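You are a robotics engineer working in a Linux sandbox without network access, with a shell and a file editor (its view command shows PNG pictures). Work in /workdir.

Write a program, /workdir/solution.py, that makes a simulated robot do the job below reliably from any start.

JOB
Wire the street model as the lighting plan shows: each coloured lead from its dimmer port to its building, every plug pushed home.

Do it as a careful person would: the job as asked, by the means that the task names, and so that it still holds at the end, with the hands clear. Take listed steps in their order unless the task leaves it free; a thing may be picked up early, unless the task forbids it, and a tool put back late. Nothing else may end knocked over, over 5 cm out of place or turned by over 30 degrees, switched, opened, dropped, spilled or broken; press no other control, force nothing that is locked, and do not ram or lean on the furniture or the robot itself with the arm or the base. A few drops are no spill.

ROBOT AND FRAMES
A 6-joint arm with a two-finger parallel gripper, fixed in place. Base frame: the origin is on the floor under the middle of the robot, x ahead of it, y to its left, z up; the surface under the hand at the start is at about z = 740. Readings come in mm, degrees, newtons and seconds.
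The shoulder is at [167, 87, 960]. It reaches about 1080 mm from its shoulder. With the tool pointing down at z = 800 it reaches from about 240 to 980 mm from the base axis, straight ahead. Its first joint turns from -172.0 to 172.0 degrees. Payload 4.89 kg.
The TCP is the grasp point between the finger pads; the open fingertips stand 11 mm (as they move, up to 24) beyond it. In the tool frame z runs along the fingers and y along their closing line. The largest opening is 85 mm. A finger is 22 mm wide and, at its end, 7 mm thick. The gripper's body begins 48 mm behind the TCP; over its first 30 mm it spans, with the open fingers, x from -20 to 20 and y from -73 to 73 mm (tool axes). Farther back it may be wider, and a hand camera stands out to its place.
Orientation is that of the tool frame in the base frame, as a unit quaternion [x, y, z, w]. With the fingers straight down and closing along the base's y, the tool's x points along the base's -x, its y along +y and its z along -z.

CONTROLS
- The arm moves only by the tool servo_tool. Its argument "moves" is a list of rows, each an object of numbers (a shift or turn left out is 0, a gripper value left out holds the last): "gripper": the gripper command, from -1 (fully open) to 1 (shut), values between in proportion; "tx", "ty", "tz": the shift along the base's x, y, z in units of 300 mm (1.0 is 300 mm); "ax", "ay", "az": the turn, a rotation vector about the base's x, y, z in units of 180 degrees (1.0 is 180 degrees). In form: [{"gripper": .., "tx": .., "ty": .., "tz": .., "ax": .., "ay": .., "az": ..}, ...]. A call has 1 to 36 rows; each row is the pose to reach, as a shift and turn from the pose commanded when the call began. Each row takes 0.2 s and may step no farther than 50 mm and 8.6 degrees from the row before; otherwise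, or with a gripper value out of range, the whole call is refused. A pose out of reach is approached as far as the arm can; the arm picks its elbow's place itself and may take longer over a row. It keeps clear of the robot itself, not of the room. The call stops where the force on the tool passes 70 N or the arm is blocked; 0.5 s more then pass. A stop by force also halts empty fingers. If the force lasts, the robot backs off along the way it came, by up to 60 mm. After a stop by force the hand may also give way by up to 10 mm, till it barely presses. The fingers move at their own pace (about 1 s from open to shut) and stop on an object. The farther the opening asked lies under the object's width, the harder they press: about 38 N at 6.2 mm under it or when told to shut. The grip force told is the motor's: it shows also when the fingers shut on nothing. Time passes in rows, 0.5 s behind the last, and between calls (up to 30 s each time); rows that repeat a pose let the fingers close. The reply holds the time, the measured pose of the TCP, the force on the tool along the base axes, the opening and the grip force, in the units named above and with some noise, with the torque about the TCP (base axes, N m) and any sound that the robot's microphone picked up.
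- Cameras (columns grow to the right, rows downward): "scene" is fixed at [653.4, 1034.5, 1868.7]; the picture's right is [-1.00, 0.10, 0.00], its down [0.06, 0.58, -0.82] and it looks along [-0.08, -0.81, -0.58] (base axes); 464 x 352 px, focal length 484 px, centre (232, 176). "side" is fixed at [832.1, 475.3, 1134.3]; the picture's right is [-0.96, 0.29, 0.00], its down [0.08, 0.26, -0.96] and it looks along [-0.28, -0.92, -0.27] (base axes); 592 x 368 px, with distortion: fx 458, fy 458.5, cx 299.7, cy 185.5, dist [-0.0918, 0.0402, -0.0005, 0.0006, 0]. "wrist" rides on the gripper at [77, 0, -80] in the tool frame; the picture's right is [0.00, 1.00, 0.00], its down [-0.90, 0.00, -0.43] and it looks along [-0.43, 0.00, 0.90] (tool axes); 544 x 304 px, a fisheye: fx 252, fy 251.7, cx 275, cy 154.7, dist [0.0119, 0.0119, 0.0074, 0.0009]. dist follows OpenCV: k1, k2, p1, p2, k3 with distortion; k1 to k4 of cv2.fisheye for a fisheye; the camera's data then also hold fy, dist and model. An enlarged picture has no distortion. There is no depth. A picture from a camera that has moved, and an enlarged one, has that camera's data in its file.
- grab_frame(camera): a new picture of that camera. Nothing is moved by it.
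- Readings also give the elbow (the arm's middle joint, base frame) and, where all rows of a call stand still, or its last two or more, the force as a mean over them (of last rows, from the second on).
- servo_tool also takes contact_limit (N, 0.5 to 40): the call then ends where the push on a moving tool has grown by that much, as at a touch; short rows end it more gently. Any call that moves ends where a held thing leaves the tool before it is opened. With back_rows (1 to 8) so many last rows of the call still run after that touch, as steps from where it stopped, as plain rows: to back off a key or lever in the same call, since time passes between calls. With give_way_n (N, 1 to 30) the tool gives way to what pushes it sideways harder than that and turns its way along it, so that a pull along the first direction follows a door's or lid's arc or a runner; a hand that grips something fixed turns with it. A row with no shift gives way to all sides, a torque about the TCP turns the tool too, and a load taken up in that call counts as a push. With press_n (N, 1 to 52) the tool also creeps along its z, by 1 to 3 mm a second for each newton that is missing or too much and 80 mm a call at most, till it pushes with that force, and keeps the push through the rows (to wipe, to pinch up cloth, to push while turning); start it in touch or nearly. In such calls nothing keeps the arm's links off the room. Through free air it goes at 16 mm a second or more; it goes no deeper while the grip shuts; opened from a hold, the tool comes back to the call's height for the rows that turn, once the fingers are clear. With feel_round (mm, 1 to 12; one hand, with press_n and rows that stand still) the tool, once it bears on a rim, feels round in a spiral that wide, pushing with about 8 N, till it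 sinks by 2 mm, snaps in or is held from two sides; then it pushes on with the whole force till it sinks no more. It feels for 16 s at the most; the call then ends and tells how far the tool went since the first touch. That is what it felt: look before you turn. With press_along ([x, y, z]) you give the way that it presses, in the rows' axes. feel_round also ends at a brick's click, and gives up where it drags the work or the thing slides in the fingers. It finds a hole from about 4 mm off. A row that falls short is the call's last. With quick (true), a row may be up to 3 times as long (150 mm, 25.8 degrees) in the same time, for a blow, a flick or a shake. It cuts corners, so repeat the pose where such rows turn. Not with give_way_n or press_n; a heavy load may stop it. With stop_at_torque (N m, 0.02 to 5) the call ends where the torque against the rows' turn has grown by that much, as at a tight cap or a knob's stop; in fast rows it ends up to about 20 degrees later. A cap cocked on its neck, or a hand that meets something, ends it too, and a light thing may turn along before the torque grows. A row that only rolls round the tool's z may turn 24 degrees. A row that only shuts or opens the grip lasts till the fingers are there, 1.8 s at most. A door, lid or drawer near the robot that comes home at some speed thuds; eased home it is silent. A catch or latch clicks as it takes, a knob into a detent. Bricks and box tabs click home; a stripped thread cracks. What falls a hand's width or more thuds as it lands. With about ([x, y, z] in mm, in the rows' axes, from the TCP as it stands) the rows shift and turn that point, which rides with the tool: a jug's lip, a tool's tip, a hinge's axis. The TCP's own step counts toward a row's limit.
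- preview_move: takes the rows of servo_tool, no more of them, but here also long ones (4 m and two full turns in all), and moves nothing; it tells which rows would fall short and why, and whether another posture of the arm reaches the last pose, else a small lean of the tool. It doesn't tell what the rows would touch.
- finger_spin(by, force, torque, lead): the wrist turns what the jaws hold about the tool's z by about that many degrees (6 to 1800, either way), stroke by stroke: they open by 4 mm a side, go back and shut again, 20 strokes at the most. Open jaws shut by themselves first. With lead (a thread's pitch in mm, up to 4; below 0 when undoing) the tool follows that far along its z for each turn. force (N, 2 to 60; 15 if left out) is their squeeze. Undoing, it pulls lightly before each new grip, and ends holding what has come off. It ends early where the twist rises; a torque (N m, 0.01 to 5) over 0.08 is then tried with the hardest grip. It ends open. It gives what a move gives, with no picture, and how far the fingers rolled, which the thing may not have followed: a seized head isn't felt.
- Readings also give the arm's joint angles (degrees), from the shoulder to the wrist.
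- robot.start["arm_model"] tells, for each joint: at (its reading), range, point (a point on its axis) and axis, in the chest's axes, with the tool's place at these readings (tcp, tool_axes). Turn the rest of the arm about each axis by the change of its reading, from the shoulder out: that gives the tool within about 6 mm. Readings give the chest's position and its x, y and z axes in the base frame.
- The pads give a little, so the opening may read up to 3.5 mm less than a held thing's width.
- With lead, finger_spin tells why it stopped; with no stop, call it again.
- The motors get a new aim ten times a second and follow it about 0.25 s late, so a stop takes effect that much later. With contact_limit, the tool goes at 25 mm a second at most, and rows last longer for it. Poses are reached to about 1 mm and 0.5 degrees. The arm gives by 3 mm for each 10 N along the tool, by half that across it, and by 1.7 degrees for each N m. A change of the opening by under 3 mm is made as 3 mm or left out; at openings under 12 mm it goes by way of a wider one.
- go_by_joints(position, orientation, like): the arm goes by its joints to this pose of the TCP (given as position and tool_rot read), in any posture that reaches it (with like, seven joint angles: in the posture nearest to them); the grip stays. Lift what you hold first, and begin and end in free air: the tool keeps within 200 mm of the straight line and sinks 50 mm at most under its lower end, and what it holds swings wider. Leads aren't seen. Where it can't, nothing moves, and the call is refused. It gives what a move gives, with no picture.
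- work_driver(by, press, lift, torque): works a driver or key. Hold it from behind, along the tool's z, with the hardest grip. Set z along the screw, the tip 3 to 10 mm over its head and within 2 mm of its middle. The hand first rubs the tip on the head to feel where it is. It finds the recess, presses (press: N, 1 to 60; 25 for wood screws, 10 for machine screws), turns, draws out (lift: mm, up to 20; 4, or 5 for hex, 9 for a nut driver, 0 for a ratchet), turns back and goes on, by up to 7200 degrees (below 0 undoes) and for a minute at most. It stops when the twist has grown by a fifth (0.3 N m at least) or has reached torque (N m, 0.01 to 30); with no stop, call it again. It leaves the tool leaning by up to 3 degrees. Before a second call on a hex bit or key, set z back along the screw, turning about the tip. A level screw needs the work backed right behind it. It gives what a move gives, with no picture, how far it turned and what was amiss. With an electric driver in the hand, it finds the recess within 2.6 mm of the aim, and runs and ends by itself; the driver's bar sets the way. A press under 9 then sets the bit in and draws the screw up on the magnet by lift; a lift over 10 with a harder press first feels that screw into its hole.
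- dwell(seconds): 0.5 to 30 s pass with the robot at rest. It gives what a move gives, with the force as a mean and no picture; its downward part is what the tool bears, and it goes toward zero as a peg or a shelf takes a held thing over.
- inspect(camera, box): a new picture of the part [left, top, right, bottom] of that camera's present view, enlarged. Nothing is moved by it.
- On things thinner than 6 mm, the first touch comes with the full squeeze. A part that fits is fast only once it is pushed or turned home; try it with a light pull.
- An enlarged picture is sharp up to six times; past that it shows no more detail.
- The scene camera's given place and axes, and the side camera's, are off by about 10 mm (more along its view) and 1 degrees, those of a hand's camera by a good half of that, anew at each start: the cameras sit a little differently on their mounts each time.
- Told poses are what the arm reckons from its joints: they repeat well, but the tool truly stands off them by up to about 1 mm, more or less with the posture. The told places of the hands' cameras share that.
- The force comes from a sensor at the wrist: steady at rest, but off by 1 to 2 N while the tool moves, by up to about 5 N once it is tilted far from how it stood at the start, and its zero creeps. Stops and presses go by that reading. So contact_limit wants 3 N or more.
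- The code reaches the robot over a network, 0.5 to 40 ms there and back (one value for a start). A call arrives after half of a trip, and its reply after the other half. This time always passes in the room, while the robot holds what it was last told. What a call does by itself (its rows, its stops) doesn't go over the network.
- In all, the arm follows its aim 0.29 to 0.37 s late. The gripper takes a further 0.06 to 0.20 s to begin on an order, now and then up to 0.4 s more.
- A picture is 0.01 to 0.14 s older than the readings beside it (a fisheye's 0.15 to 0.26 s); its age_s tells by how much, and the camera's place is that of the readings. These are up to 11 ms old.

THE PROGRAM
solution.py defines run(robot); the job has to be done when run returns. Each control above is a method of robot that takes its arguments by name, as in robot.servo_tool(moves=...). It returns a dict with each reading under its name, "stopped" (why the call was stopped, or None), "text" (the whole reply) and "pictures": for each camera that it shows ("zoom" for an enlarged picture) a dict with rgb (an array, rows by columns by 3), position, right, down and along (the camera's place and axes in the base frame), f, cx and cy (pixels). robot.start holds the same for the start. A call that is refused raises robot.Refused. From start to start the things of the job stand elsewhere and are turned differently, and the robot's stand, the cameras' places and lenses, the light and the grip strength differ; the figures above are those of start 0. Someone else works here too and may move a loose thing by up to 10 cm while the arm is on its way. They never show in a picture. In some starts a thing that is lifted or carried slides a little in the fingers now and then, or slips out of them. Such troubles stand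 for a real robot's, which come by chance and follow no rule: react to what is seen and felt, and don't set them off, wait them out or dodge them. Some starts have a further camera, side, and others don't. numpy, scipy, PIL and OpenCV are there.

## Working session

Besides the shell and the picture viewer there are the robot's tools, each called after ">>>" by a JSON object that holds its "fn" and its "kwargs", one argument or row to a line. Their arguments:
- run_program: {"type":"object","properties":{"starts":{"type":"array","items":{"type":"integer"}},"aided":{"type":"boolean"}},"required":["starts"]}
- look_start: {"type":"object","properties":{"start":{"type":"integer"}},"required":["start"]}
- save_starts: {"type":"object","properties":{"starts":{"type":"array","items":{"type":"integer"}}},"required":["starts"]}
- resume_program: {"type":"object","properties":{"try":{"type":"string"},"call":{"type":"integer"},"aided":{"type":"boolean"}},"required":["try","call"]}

Start 0 reads:
t: 0.0
position: [418.6, -229.8, 1025.8]
tool_rot: [0.0, 1.0, 0.0, 0.0]
wrist_force: [0.0, 0.0, 0.0]
wrist_torque: [0.0, 0.0, 0.0]
finger_gap: 85.3
grasp_force: 0.0
joint angles: [-51.0, -9.8, 0.0, 116.2, 106.4, 90.0, -51.0]
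elbow: [20.0, 60.1, 1378.9]
chest position: [0.0, 0.1, 960.1]
chest axes: [[1.0, 0.0002, 0.0], [-0.0002, 1.0, 0.0], [0.0, 0.0, 1.0]]
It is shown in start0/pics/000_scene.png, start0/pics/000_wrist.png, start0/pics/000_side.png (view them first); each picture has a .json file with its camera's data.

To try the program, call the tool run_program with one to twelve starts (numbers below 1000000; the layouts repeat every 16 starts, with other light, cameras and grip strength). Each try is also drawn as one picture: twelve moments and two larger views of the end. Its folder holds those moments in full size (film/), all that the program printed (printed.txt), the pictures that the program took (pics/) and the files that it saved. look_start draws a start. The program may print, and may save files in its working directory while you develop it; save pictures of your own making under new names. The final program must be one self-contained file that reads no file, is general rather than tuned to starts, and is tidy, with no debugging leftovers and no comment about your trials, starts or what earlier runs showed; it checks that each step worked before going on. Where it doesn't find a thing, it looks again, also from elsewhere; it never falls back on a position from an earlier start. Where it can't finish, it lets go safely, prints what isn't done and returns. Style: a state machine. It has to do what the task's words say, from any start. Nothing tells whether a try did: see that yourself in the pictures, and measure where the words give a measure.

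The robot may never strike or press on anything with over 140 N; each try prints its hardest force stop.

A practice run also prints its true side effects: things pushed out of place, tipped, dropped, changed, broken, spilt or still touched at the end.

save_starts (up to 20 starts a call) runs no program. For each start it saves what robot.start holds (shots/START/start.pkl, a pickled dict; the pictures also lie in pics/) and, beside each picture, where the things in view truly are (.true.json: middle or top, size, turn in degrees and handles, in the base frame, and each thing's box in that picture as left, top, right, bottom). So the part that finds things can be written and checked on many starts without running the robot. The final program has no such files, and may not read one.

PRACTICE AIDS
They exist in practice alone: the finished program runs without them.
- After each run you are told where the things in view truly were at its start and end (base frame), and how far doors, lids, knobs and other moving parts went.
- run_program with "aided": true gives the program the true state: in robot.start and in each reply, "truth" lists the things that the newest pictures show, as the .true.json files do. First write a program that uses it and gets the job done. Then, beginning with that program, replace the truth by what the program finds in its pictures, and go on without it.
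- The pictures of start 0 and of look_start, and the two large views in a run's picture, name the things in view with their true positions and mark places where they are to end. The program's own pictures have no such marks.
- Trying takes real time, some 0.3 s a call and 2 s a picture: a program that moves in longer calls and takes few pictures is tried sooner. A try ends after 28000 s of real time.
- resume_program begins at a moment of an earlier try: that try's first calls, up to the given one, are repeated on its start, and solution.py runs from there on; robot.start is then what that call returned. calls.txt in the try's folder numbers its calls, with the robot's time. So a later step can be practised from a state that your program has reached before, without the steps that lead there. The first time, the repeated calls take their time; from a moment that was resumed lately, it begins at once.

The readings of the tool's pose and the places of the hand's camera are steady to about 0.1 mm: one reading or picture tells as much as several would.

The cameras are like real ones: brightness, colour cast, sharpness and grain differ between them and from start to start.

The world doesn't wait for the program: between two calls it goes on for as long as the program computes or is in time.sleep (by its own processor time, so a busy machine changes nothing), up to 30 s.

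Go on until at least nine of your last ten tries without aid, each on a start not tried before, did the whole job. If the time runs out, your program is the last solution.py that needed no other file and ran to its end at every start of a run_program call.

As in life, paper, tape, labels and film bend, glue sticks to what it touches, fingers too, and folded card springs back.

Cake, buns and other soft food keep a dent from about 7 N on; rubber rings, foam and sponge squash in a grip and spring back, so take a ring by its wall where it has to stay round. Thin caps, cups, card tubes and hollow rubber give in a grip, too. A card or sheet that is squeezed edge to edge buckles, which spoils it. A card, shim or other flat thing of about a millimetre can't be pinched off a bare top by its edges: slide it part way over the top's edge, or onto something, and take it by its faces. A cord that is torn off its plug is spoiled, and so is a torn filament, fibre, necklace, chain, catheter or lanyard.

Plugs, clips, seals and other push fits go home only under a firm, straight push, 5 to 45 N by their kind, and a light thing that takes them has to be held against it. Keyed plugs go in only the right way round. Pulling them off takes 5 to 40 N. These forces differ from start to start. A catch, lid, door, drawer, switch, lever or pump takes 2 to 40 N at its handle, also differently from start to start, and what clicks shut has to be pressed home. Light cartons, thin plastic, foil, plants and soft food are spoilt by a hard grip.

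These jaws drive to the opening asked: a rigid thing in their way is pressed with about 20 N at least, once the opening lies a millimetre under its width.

```bash
cd /workdir; ls -laR . | head -60; for f in start0/pics/*.json; do echo $f; cat $f; echo; done; nproc; free -g; python3 -c "import cv2, scipy, numpy; print(cv2.__version__, scipy.__version__, numpy.__version__)"
```

```text
.:
total 16
drwxr-xr-x  4 agent agent 4096 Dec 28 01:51 .
drwxr-xr-x 22 root  root  4096 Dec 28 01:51 ..
drwxr-xr-x  2 agent agent 4096 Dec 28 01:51 pics
drwxr-xr-x  3 agent agent 4096 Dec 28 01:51 start0

./pics:
total 8
drwxr-xr-x 2 agent agent 4096 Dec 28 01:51 .
drwxr-xr-x 4 agent agent 4096 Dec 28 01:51 ..

./start0:
total 12
drwxr-xr-x 3 agent agent 4096 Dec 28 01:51 .
drwxr-xr-x 4 agent agent 4096 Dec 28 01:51 ..
drwxr-xr-x 2 agent agent 4096 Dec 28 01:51 pics

./start0/pics:
total 828
drwxr-xr-x 2 agent agent   4096 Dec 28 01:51 .
drwxr-xr-x 3 agent agent   4096 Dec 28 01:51 ..
-rw-r--r-- 1 agent agent    196 Jan  1  1970 000_scene.json
-rw-r--r-- 1 agent agent 217905 Jan  1  1970 000_scene.png
-rw-r--r-- 1 agent agent    274 Jan  1  1970 000_side.json
-rw-r--r-- 1 agent agent 332944 Jan  1  1970 000_side.png
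-rw-r--r-- 1 agent agent    271 Jan  1  1970 000_wrist.json
-rw-r--r-- 1 agent agent 268900 Jan  1  1970 000_wrist.png
start0/pics/000_scene.json
{"position": [653.4, 1034.5, 1868.7], "right": [-0.9951, 0.0993, 0.0], "down": [0.0574, 0.5753, -0.8159], "along": [-0.081, -0.8119, -0.5782], "f": 483.6, "cx": 232.0, "cy": 176.0, "age_s": 0.037}
start0/pics/000_side.json
{"position": [832.1, 475.3, 1134.3], "right": [-0.956, 0.2934, 0.0], "down": [0.0788, 0.2568, -0.9632], "along": [-0.2826, -0.9209, -0.2686], "f": 458.0, "cx": 299.7, "cy": 185.5, "fy": 458.5, "dist": [-0.0918, 0.0402, -0.0005, 0.0006, 0], "model": "radial", "age_s": 0.048}
start0/pics/000_wrist.json
{"position": [340.3, -229.2, 1105.7], "right": [-0.0002, 1.0, -0.0009], "down": [0.9025, 0.0006, 0.4307], "along": [0.4307, -0.0008, -0.9025], "f": 252.0, "cx": 275.0, "cy": 154.7, "fy": 251.7, "dist": [0.0119, 0.0119, 0.0074, 0.0009], "model": "fisheye", "age_s": 0.216}
2
               total        used        free      shared  buff/cache   available
Mem:               3           0           3           0           0           3
Swap:              0           0           0
4.12.0 1.16.1 2.3.5
```

View /workdir/start0/pics/000_scene.png

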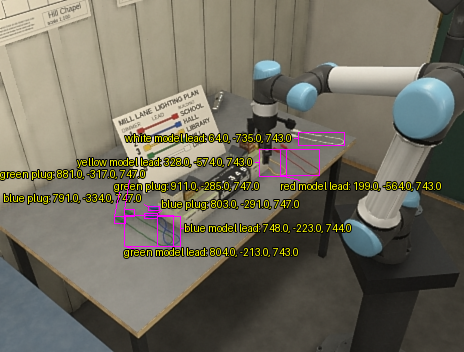

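View /workdir/start0/pics/000_wrist.png

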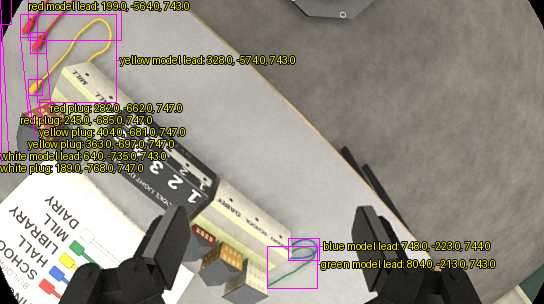

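View /workdir/start0/pics/000_side.png

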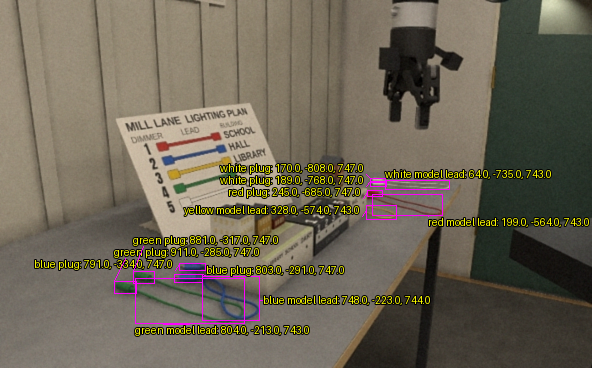

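>>> {"fn": "save_starts", "kwargs": {
  "starts": [0,1,2,3,4,5,6,7,8,9,10,11,12,13,14,15]
}}

```text
shots/0: start.pkl, pics/000_scene.true.json, pics/000_wrist.true.json, pics/000_side.true.json
shots/1: start.pkl, pics/000_scene.true.json, pics/000_wrist.true.json, pics/000_side.true.json
shots/2: start.pkl, pics/000_scene.true.json, pics/000_wrist.true.json, pics/000_side.true.json
shots/3: start.pkl, pics/000_scene.true.json, pics/000_wrist.true.json, pics/000_side.true.json
shots/4: start.pkl, pics/000_scene.true.json, pics/000_wrist.true.json, pics/000_side.true.json
shots/5: start.pkl, pics/000_scene.true.json, pics/000_wrist.true.json, pics/000_side.true.json
shots/6: start.pkl, pics/000_scene.true.json, pics/000_wrist.true.json, pics/000_side.true.json
shots/7: start.pkl, pics/000_scene.true.json, pics/000_wrist.true.json, pics/000_side.true.json
shots/8: start.pkl, pics/000_scene.true.json, pics/000_wrist.true.json, pics/000_side.true.json
shots/9: start.pkl, pics/000_scene.true.json, pics/000_wrist.true.json, pics/000_side.true.json
shots/10: start.pkl, pics/000_scene.true.json, pics/000_wrist.true.json, pics/000_side.true.json
shots/11: start.pkl, pics/000_scene.true.json, pics/000_wrist.true.json, pics/000_side.true.json
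shots/12: start.pkl, pics/000_scene.true.json, pics/000_wrist.true.json, pics/000_side.true.json
shots/13: start.pkl, pics/000_scene.true.json, pics/000_wrist.true.json, pics/000_side.true.json
shots/14: start.pkl, pics/000_scene.true.json, pics/000_wrist.true.json, pics/000_side.true.json
shots/15: start.pkl, pics/000_scene.true.json, pics/000_wrist.true.json, pics/000_side.true.json
```

```bash
cd /workdir; ls shots/0/pics; python3 -c "
import json,pickle
for c in ['scene','wrist','side']:
    d=json.load(open(f'shots/0/pics/000_{c}.true.json'))
    print(c)
    if isinstance(d,list):
        for x in d: print('  ',x)
    else: print(d)
s=pickle.load(open('shots/0/start.pkl','rb'))
for k,v in s.items():
    if k!='pictures': print(k,':',v)
print({k:{kk:(vv if kk!='rgb' else vv.shape) for kk,vv in v.items()} for k,v in s['pictures'].items()})
"
```

```text
000_scene.json
000_scene.png
000_scene.true.json
000_side.json
000_side.png
000_side.true.json
000_wrist.json
000_wrist.png
000_wrist.true.json
scene
{'time_s': 0.0, 'things': [{'name': 'red model lead', 'centre': [199.0, -564.0, 743.0], 'corners': [[271.0, -643.0, 747.0], [172.0, -480.0, 742.0], [140.0, -496.0, 742.0], [233.0, -665.0, 747.0]], 'top_z': 747.0, 'box': [280, 149, 319, 175]}, {'name': 'red plug', 'centre': [282.0, -662.0, 747.0], 'size': [14.0, 14.0, 50.0], 'yaw': -149.0, 'tilt': 90, 'foot_top_z': [740.0, 754.0]}, {'name': 'red plug', 'centre': [245.0, -685.0, 747.0], 'size': [14.0, 14.0, 50.0], 'yaw': -149.0, 'tilt': 90, 'foot_top_z': [740.0, 754.0]}, {'name': 'blue model lead', 'centre': [748.0, -223.0, 744.0], 'corners': [[769.0, -328.0, 747.0], [739.0, -139.0, 746.0], [705.0, -156.0, 743.0], [765.0, -327.0, 747.0]], 'top_z': 747.0, 'box': [157, 216, 180, 246]}, {'name': 'blue plug', 'centre': [803.0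, -291.0, 747.0], 'size': [14.0, 14.0, 50.0], 'yaw': -105.0, 'tilt': 90, 'foot_top_z': [740.0, 754.0], 'box': [144, 213, 157, 218]}, {'name': 'blue plug', 'centre': [791.0, -334.0, 747.0], 'size': [14.0, 14.0, 50.0], 'yaw': -105.0, 'tilt': 90, 'foot_top_z': [740.0, 754.0], 'box': [148, 206, 159, 210]}, {'name': 'yellow model lead', 'centre': [328.0, -574.0, 743.0], 'corners': [[395.0, -660.0, 747.0], [307.0, -490.0, 742.0], [272.0, -507.0, 742.0], [354.0, -676.0, 747.0]], 'top_z': 747.0, 'box': [259, 149, 286, 176]}, {'name': 'yellow plug', 'centre': [404.0, -681.0, 747.0], 'size': [14.0, 14.0, 50.0], 'yaw': -158.0, 'tilt': 90, 'foot_top_z': [740.0, 754.0]}, {'name': 'yellow plug', 'centre': [363.0, -697.0, 747.0], 'size': [14.0, 14.0, 50.0], 'yaw': -158.0, 'tilt': 90, 'foot_top_z': [740.0, 754.0]}, {'name': 'green model lead', 'centre': [804.0, -213.0, 743.0], 'corners': [[864.0, -301.0, 747.0], [895.0, -269.0, 747.0], [751.0, -141.0, 742.0], [728.0, -169.0, 742.0]], 'top_z': 747.0, 'box': [124, 215, 173, 246]}, {'name': 'green plug', 'centre': [911.0, -285.0, 747.0], 'size': [14.0, 14.0, 50.0], 'yaw': -134.0, 'tilt': 90, 'foot_top_z': [740.0, 754.0], 'box': [114, 216, 125, 223]}, {'name': 'green plug', 'centre': [881.0, -317.0, 747.0], 'size': [14.0, 14.0, 50.0], 'yaw': -134.0, 'tilt': 90, 'foot_top_z': [740.0, 754.0], 'box': [124, 209, 134, 216]}, {'name': 'white model lead', 'centre': [64.0, -735.0, 743.0], 'corners': [[150.0, -799.0, 747.0], [168.0, -759.0, 747.0], [-9.0, -683.0, 742.0], [-22.0, -717.0, 742.0]], 'top_z': 747.0, 'box': [298, 132, 344, 145]}, {'name': 'white plug', 'centre': [189.0, -768.0, 747.0], 'size': [14.0, 14.0, 50.0], 'yaw': -115.0, 'tilt': 90, 'foot_top_z': [740.0, 754.0]}, {'name': 'white plug', 'centre': [170.0, -808.0, 747.0], 'size': [14.0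, 14.0, 50.0], 'yaw': -115.0, 'tilt': 90, 'foot_top_z': [740.0, 754.0]}]}
wrist
{'time_s': 0.0, 'things': [{'name': 'red model lead', 'centre': [199.0, -564.0, 743.0], 'corners': [[271.0, -643.0, 747.0], [172.0, -480.0, 742.0], [140.0, -496.0, 742.0], [233.0, -665.0, 747.0]], 'top_z': 747.0, 'box': [28, -67, 121, 40]}, {'name': 'red plug', 'centre': [282.0, -662.0, 747.0], 'size': [14.0, 14.0, 50.0], 'yaw': -149.0, 'tilt': 90, 'foot_top_z': [740.0, 754.0], 'box': [30, 32, 46, 53]}, {'name': 'red plug', 'centre': [245.0, -685.0, 747.0], 'size': [14.0, 14.0, 50.0], 'yaw': -149.0, 'tilt': 90, 'foot_top_z': [740.0, 754.0], 'box': [20, 14, 37, 37]}, {'name': 'blue model lead', 'centre': [748.0, -223.0, 744.0], 'corners': [[769.0, -328.0, 747.0], [739.0, -139.0, 746.0], [705.0, -156.0, 743.0], [765.0, -327.0, 747.0]], 'top_z': 747.0, 'box': [288, 238, 319, 260]}, {'name': 'blue plug', 'centre': [803.0, -291.0, 747.0], 'size': [14.0, 14.0, 50.0], 'yaw': -105.0, 'tilt': 90, 'foot_top_z': [740.0, 754.0]}, {'name': 'blue plug', 'centre': [791.0, -334.0, 747.0], 'size': [14.0, 14.0, 50.0], 'yaw': -105.0, 'tilt': 90, 'foot_top_z': [740.0, 754.0]}, {'name': 'yellow model lead', 'centre': [328.0, -574.0, 743.0], 'corners': [[395.0, -660.0, 747.0], [307.0, -490.0, 742.0], [272.0, -507.0, 742.0], [354.0, -676.0, 747.0]], 'top_z': 747.0, 'box': [37, 14, 116, 102]}, {'name': 'yellow plug', 'centre': [404.0, -681.0, 747.0], 'size': [14.0, 14.0, 50.0], 'yaw': -158.0, 'tilt': 90, 'foot_top_z': [740.0, 754.0], 'box': [39, 99, 50, 107]}, {'name': 'yellow plug', 'centre': [363.0, -697.0, 747.0], 'size': [14.0, 14.0, 50.0], 'yaw': -158.0, 'tilt': 90, 'foot_top_z': [740.0, 754.0], 'box': [28, 79, 42, 95]}, {'name': 'green model lead', 'centre': [804.0, -213.0, 743.0], 'corners': [[864.0, -301.0,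 747.0], [895.0, -269.0, 747.0], [751.0, -141.0, 742.0], [728.0, -169.0, 742.0]], 'top_z': 747.0, 'box': [267, 246, 317, 288]}, {'name': 'green plug', 'centre': [911.0, -285.0, 747.0], 'size': [14.0, 14.0, 50.0], 'yaw': -134.0, 'tilt': 90, 'foot_top_z': [740.0, 754.0]}, {'name': 'green plug', 'centre': [881.0, -317.0, 747.0], 'size': [14.0, 14.0, 50.0], 'yaw': -134.0, 'tilt': 90, 'foot_top_z': [740.0, 754.0]}, {'name': 'white model lead', 'centre': [64.0, -735.0, 743.0], 'corners': [[150.0, -799.0, 747.0], [168.0, -759.0, 747.0], [-9.0, -683.0, 742.0], [-22.0, -717.0, 742.0]], 'top_z': 747.0, 'box': [-2, -45, 19, -1]}, {'name': 'white plug', 'centre': [189.0, -768.0, 747.0], 'size': [14.0, 14.0, 50.0], 'yaw': -115.0, 'tilt': 90, 'foot_top_z': [740.0, 754.0], 'box': [-8, -10, 11, 24]}, {'name': 'white plug', 'centre': [170.0, -808.0, 747.0], 'size': [14.0, 14.0, 50.0], 'yaw': -115.0, 'tilt': 90, 'foot_top_z': [740.0, 754.0]}]}
side
{'time_s': 0.0, 'things': [{'name': 'red model lead', 'centre': [199.0, -564.0, 743.0], 'corners': [[271.0, -643.0, 747.0], [172.0, -480.0, 742.0], [140.0, -496.0, 742.0], [233.0, -665.0, 747.0]], 'top_z': 747.0, 'box': [372, 194, 442, 215]}, {'name': 'red plug', 'centre': [282.0, -662.0, 747.0], 'size': [14.0, 14.0, 50.0], 'yaw': -149.0, 'tilt': 90, 'foot_top_z': [740.0, 754.0]}, {'name': 'red plug', 'centre': [245.0, -685.0, 747.0], 'size': [14.0, 14.0, 50.0], 'yaw': -149.0, 'tilt': 90, 'foot_top_z': [740.0, 754.0], 'box': [367, 190, 382, 196]}, {'name': 'blue model lead', 'centre': [748.0, -223.0, 744.0], 'corners': [[769.0, -328.0, 747.0], [739.0, -139.0, 746.0], [705.0, -156.0, 743.0], [765.0, -327.0, 747.0]], 'top_z': 747.0, 'box': [202, 276, 259, 320]}, {'name': 'blue plug', 'centre': [803.0, -291.0, 747.0], 'size': [14.0, 14.0, 50.0], 'yaw':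 -105.0, 'tilt': 90, 'foot_top_z': [740.0, 754.0], 'box': [174, 274, 202, 282]}, {'name': 'blue plug', 'centre': [791.0, -334.0, 747.0], 'size': [14.0, 14.0, 50.0], 'yaw': -105.0, 'tilt': 90, 'foot_top_z': [740.0, 754.0], 'box': [179, 263, 205, 270]}, {'name': 'yellow model lead', 'centre': [328.0, -574.0, 743.0], 'corners': [[395.0, -660.0, 747.0], [307.0, -490.0, 742.0], [272.0, -507.0, 742.0], [354.0, -676.0, 747.0]], 'top_z': 747.0, 'box': [366, 205, 396, 219]}, {'name': 'yellow plug', 'centre': [404.0, -681.0, 747.0], 'size': [14.0, 14.0, 50.0], 'yaw': -158.0, 'tilt': 90, 'foot_top_z': [740.0, 754.0]}, {'name': 'yellow plug', 'centre': [363.0, -697.0, 747.0], 'size': [14.0, 14.0, 50.0], 'yaw': -158.0, 'tilt': 90, 'foot_top_z': [740.0, 754.0]}, {'name': 'green model lead', 'centre': [804.0, -213.0, 743.0], 'corners': [[864.0, -301.0, 747.0], [895.0, -269.0, 747.0], [751.0, -141.0, 742.0], [728.0, -169.0, 742.0]], 'top_z': 747.0, 'box': [135, 278, 244, 323]}, {'name': 'green plug', 'centre': [911.0, -285.0, 747.0], 'size': [14.0, 14.0, 50.0], 'yaw': -134.0, 'tilt': 90, 'foot_top_z': [740.0, 754.0], 'box': [114, 281, 136, 293]}, {'name': 'green plug', 'centre': [881.0, -317.0, 747.0], 'size': [14.0, 14.0, 50.0], 'yaw': -134.0, 'tilt': 90, 'foot_top_z': [740.0, 754.0], 'box': [133, 271, 154, 283]}, {'name': 'white model lead', 'centre': [64.0, -735.0, 743.0], 'corners': [[150.0, -799.0, 747.0], [168.0, -759.0, 747.0], [-9.0, -683.0, 742.0], [-22.0, -717.0, 742.0]], 'top_z': 747.0, 'box': [385, 180, 449, 189]}, {'name': 'white plug', 'centre': [189.0, -768.0, 747.0], 'size': [14.0, 14.0, 50.0], 'yaw': -115.0, 'tilt': 90, 'foot_top_z': [740.0, 754.0], 'box': [370, 181, 386, 186]}, {'name': 'white plug', 'centre': [170.0, -808.0, 747.0], 'size': [14.0, 14.0, 50.0], 'yaw':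 -115.0, 'tilt': 90, 'foot_top_z': [740.0, 754.0], 'box': [370, 178, 385, 182]}]}
stopped : None
text : t: 0.0
position: [418.6, -229.8, 1025.8]
tool_rot: [0.0, 1.0, 0.0, 0.0]
wrist_force: [0.0, 0.0, 0.0]
wrist_torque: [0.0, 0.0, 0.0]
finger_gap: 85.3
grasp_force: 0.0
joint angles: [-51.0, -9.8, 0.0, 116.2, 106.4, 90.0, -51.0]
elbow: [20.0, 60.1, 1378.9]
chest position: [0.0, 0.1, 960.1]
chest axes: [[1.0, 0.0002, 0.0], [-0.0002, 1.0, 0.0], [0.0, 0.0, 1.0]]
t : 0.0
position : [418.6, -229.8, 1025.8]
tool_rot : [0.0, 1.0, 0.0, 0.0]
wrist_force : [0.0, 0.0, 0.0]
wrist_torque : [0.0, 0.0, 0.0]
finger_gap : 85.3
grasp_force : 0.0
joint angles : [-51.0, -9.8, 0.0, 116.2, 106.4, 90.0, -51.0]
elbow : [20.0, 60.1, 1378.9]
chest position : [0.0, 0.1, 960.1]
chest axes : [[1.0, 0.0002, 0.0], [-0.0002, 1.0, 0.0], [0.0, 0.0, 1.0]]
arm_model : {'at': [-51.02, -9.75, 0.0, 116.19, 106.42, 90.0, -51.02], 'range': [[-170.0, 170.0], [-95.0, 112.0], [0.0, 0.0], [2.0, 164.0], [-66.0, 273.0], [-170.0, 170.0], [-175.0, 175.0]], 'point': [[60.0, 0.0, 0.0], [167.3, 86.8, 0.0], [167.3, 86.8, 0.0], [20.2, 60.4, 418.9], [256.7, -231.9, 307.9], [355.4, -152.0, 307.9], [418.3, -229.7, 207.9]], 'axis': [[0.0, 0.0, 1.0], [0.7774, 0.629, 0.0], [0.0, 0.0, 0.0], [0.7774, 0.629, 0.0], [-0.7774, -0.629, 0.0], [-0.629, 0.7774, 0.0003], [-0.0002, 0.0002, -1.0]], 'slides': [False, False, False, False, False, False, False], 'tcp': [418.2, -229.7, 65.8], 'tool_axes': [[-1.0, -0.0001, 0.0002], [-0.0001, 1.0, 0.0002], [-0.0002, 0.0002, -1.0]]}
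{'scene': {'position': array([ 653.4, 1034.5, 1868.7]), 'right': array([-0.9951,  0.0993,  0.    ]), 'down': array([ 0.0574,  0.5753, -0.8159]), 'along': array([-0.081 , -0.8119, -0.5782]), 'f': 483.6, 'cx': 232.0, 'cy': 176.0, 'age_s': 0.037, 'rgb': (352, 464, 3)}, 'wrist': {'position': array([ 340.3, -229.2, 1105.7]), 'right': array([-2.e-04,  1.e+00, -9.e-04]), 'down': array([9.025e-01, 6.000e-04, 4.307e-01]), 'along': array([ 4.307e-01, -8.000e-04, -9.025e-01]), 'f': 252.0, 'cx': 275.0, 'cy': 154.7, 'fy': 251.7, 'dist': array([0.0119, 0.0119, 0.0074, 0.0009]), 'model': 'fisheye', 'age_s': 0.216, 'rgb': (304, 544, 3)}, 'side': {'position': array([ 832.1,  475.3, 1134.3]), 'right': array([-0.956 ,  0.2934,  0.    ]), 'down': array([ 0.0788,  0.2568, -0.9632]), 'along': array([-0.2826, -0.9209, -0.2686]), 'f': 458.0, 'cx': 299.7, 'cy': 185.5, 'fy': 458.5, 'dist': array([-0.0918,  0.0402, -0.0005,  0.0006,  0.    ]), 'model': 'radial', 'age_s': 0.048, 'rgb': (368, 592, 3)}}
```

```bash
cd /workdir; mkdir -p v; python3 -c "
import pickle,cv2,numpy as np
for cam in ['scene','wrist','side']:
    ims=[]
    for i in range(16):
        s=pickle.load(open(f'shots/{i}/start.pkl','rb'))
        if cam=='scene': print(i,s['position'],s['tool_rot'],{k:(v['rgb'].shape,round(v['f']),v.get('model'),v['position']) for k,v in s['pictures'].items()})
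        im=s['pictures'][cam]['rgb'][:,:,::-1].copy()
        im=cv2.resize(im,(480,320))
        cv2.putText(im,str(i),(5,20),0,0.7,(0,255,255),2)
        ims.append(im)
    cv2.imwrite(f'v/all_{cam}.png',np.vstack([np.hstack(ims[r*4:r*4+4]) for r in range(4)]))
"
```

```text
0 [418.6, -229.8, 1025.8] [0.0, 1.0, 0.0, 0.0] {'scene': ((352, 464, 3), 484, None, array([ 653.4, 1034.5, 1868.7])), 'wrist': ((304, 544, 3), 252, 'fisheye', array([ 340.3, -229.2, 1105.7])), 'side': ((368, 592, 3), 458, 'radial', array([ 832.1,  475.3, 1134.3]))}
1 [534.9, 57.8, 1062.2] [0.0, 1.0, 0.0, -0.001] {'scene': ((352, 464, 3), 342, None, array([ 985.6,  229.9, 1624.1])), 'wrist': ((304, 544, 3), 252, 'fisheye', array([ 458. ,   57.1, 1142. ])), 'side': ((368, 592, 3), 458, 'radial', array([-321.8, -244. , 1265. ]))}
2 [483.0, -330.7, 1104.9] [0.0, 1.0, 0.0, 0.0] {'scene': ((352, 464, 3), 362, None, array([ 448.8,  466.6, 1462.1])), 'wrist': ((304, 544, 3), 252, 'fisheye', array([ 405.2, -330.4, 1184.5])), 'side': ((368, 592, 3), 458, 'radial', array([ 513.5, 1311.9, 1430.1]))}
3 [84.8, -554.2, 1072.9] [0.001, 1.0, 0.0, 0.0] {'scene': ((352, 464, 3), 484, None, array([ 678.1,  692.6, 2197.6])), 'wrist': ((304, 544, 3), 252, 'fisheye', array([   8.4, -554.9, 1152.4])), 'side': ((368, 592, 3), 458, 'radial', array([ 727.3,  774.5, 1334.4]))}
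4 [248.0, -438.0, 1021.8] [0.0, 1.0, 0.0, 0.0] {'scene': ((352, 464, 3), 333, None, array([ 644.2,  264.8, 1651.5])), 'wrist': ((304, 544, 3), 252, 'fisheye', array([ 171. , -438.8, 1101.7])), 'side': ((368, 592, 3), 458, 'radial', array([-448.7, -282.9, 1255. ]))}
5 [500.9, 14.8, 1008.1] [0.0, 1.0, 0.0, 0.0] {'scene': ((352, 464, 3), 484, None, array([-256.7, -231.6, 2015.1])), 'wrist': ((304, 544, 3), 252, 'fisheye', array([ 424.7,   15.1, 1087.9])), 'side': ((368, 592, 3), 458, 'radial', array([-763.1, -592.7, 1299.9]))}
6 [466.3, -400.2, 1049.3] [-0.001, 1.0, 0.0, 0.0] {'scene': ((352, 464, 3), 484, None, array([ 581.7,  665.8, 1709.9])), 'wrist': ((304, 544, 3), 252, 'fisheye', array([ 389.1, -399.4, 1129.2])), 'side': ((368, 592, 3), 458, 'radial', array([ 560.6,  545.6, 1104.6]))}
7 [460.0, -115.3, 1064.6] [0.0, 1.0, 0.0, 0.0] {'scene': ((352, 464, 3), 330, None, array([  52.5, -575.6, 1692.3])), 'wrist': ((304, 544, 3), 252, 'fisheye', array([ 382.9, -116.5, 1144.4])), 'side': ((368, 592, 3), 458, 'radial', array([ 356.9, 1158.5, 1581.1]))}
8 [293.4, -325.1, 1108.4] [0.0, 1.0, 0.0, -0.001] {'scene': ((352, 464, 3), 339, None, array([ 678.8,   96.4, 1676.2])), 'wrist': ((304, 544, 3), 252, 'fisheye', array([ 215.9, -324.5, 1188.2])), 'side': ((368, 592, 3), 411, 'radial', array([-322.6, -636.8, 1120.7]))}
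9 [456.5, -373.4, 1046.9] [-0.001, 1.0, 0.001, -0.003] {'scene': ((352, 464, 3), 317, None, array([ 919.2,  179.1, 1715.9])), 'wrist': ((304, 544, 3), 252, 'fisheye', array([ 379.9, -372.9, 1127.2])), 'side': ((368, 592, 3), 458, 'radial', array([-640. , -432.7, 1179.9]))}
10 [236.2, -433.2, 1038.1] [0.001, 1.0, 0.0, 0.0] {'scene': ((352, 464, 3), 361, None, array([ 438.4,  200.1, 1675.8])), 'wrist': ((304, 544, 3), 252, 'fisheye', array([ 160.2, -432.9, 1118. ])), 'side': ((368, 592, 3), 458, 'radial', array([ 665.8,  872.1, 1279.2]))}
11 [572.9, -218.7, 1011.3] [0.0, 1.0, -0.001, 0.001] {'scene': ((352, 464, 3), 484, None, array([-800.9, -986.8, 1949.8])), 'wrist': ((304, 544, 3), 252, 'fisheye', array([ 496.9, -218.4, 1091.2])), 'side': ((368, 592, 3), 438, 'radial', array([ 328.7,  521.2, 1233.7]))}
12 [557.7, -51.0, 1100.5] [0.001, 1.0, 0.0, 0.0] {'scene': ((352, 464, 3), 484, None, array([-488.7, -598.3, 1580.1])), 'wrist': ((304, 544, 3), 252, 'fisheye', array([ 480.4,  -49.8, 1180.5])), 'side': ((368, 592, 3), 395, 'radial', array([1009.3,  374.6, 1170.9]))}
13 [602.2, -113.8, 1043.2] [-0.001, 1.0, 0.0, 0.0] {'scene': ((352, 464, 3), 416, None, array([-289.8, -523. , 1404.4])), 'wrist': ((304, 544, 3), 252, 'fisheye', array([ 525.9, -113. , 1122.8])), 'side': ((368, 592, 3), 458, 'radial', array([-993.3, -734.5, 1614.9]))}
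14 [512.1, -84.4, 1062.5] [0.0, 1.0, 0.0, 0.001] {'scene': ((352, 464, 3), 484, None, array([-637.5, -586.9, 2272.1])), 'wrist': ((304, 544, 3), 252, 'fisheye', array([ 434.2,  -83.6, 1142.3])), 'side': ((368, 592, 3), 458, 'radial', array([ 390. , 1193.1, 1592.5]))}
15 [48.5, -569.5, 1080.7] [0.0, 1.0, 0.0, 0.0] {'scene': ((352, 464, 3), 342, None, array([ 418.8,   90.5, 1730.6])), 'wrist': ((304, 544, 3), 252, 'fisheye', array([ -29.1, -570.2, 1160.5])), 'side': ((368, 592, 3), 411, 'radial', array([ 655.3,  479.2, 1183.2]))}
```

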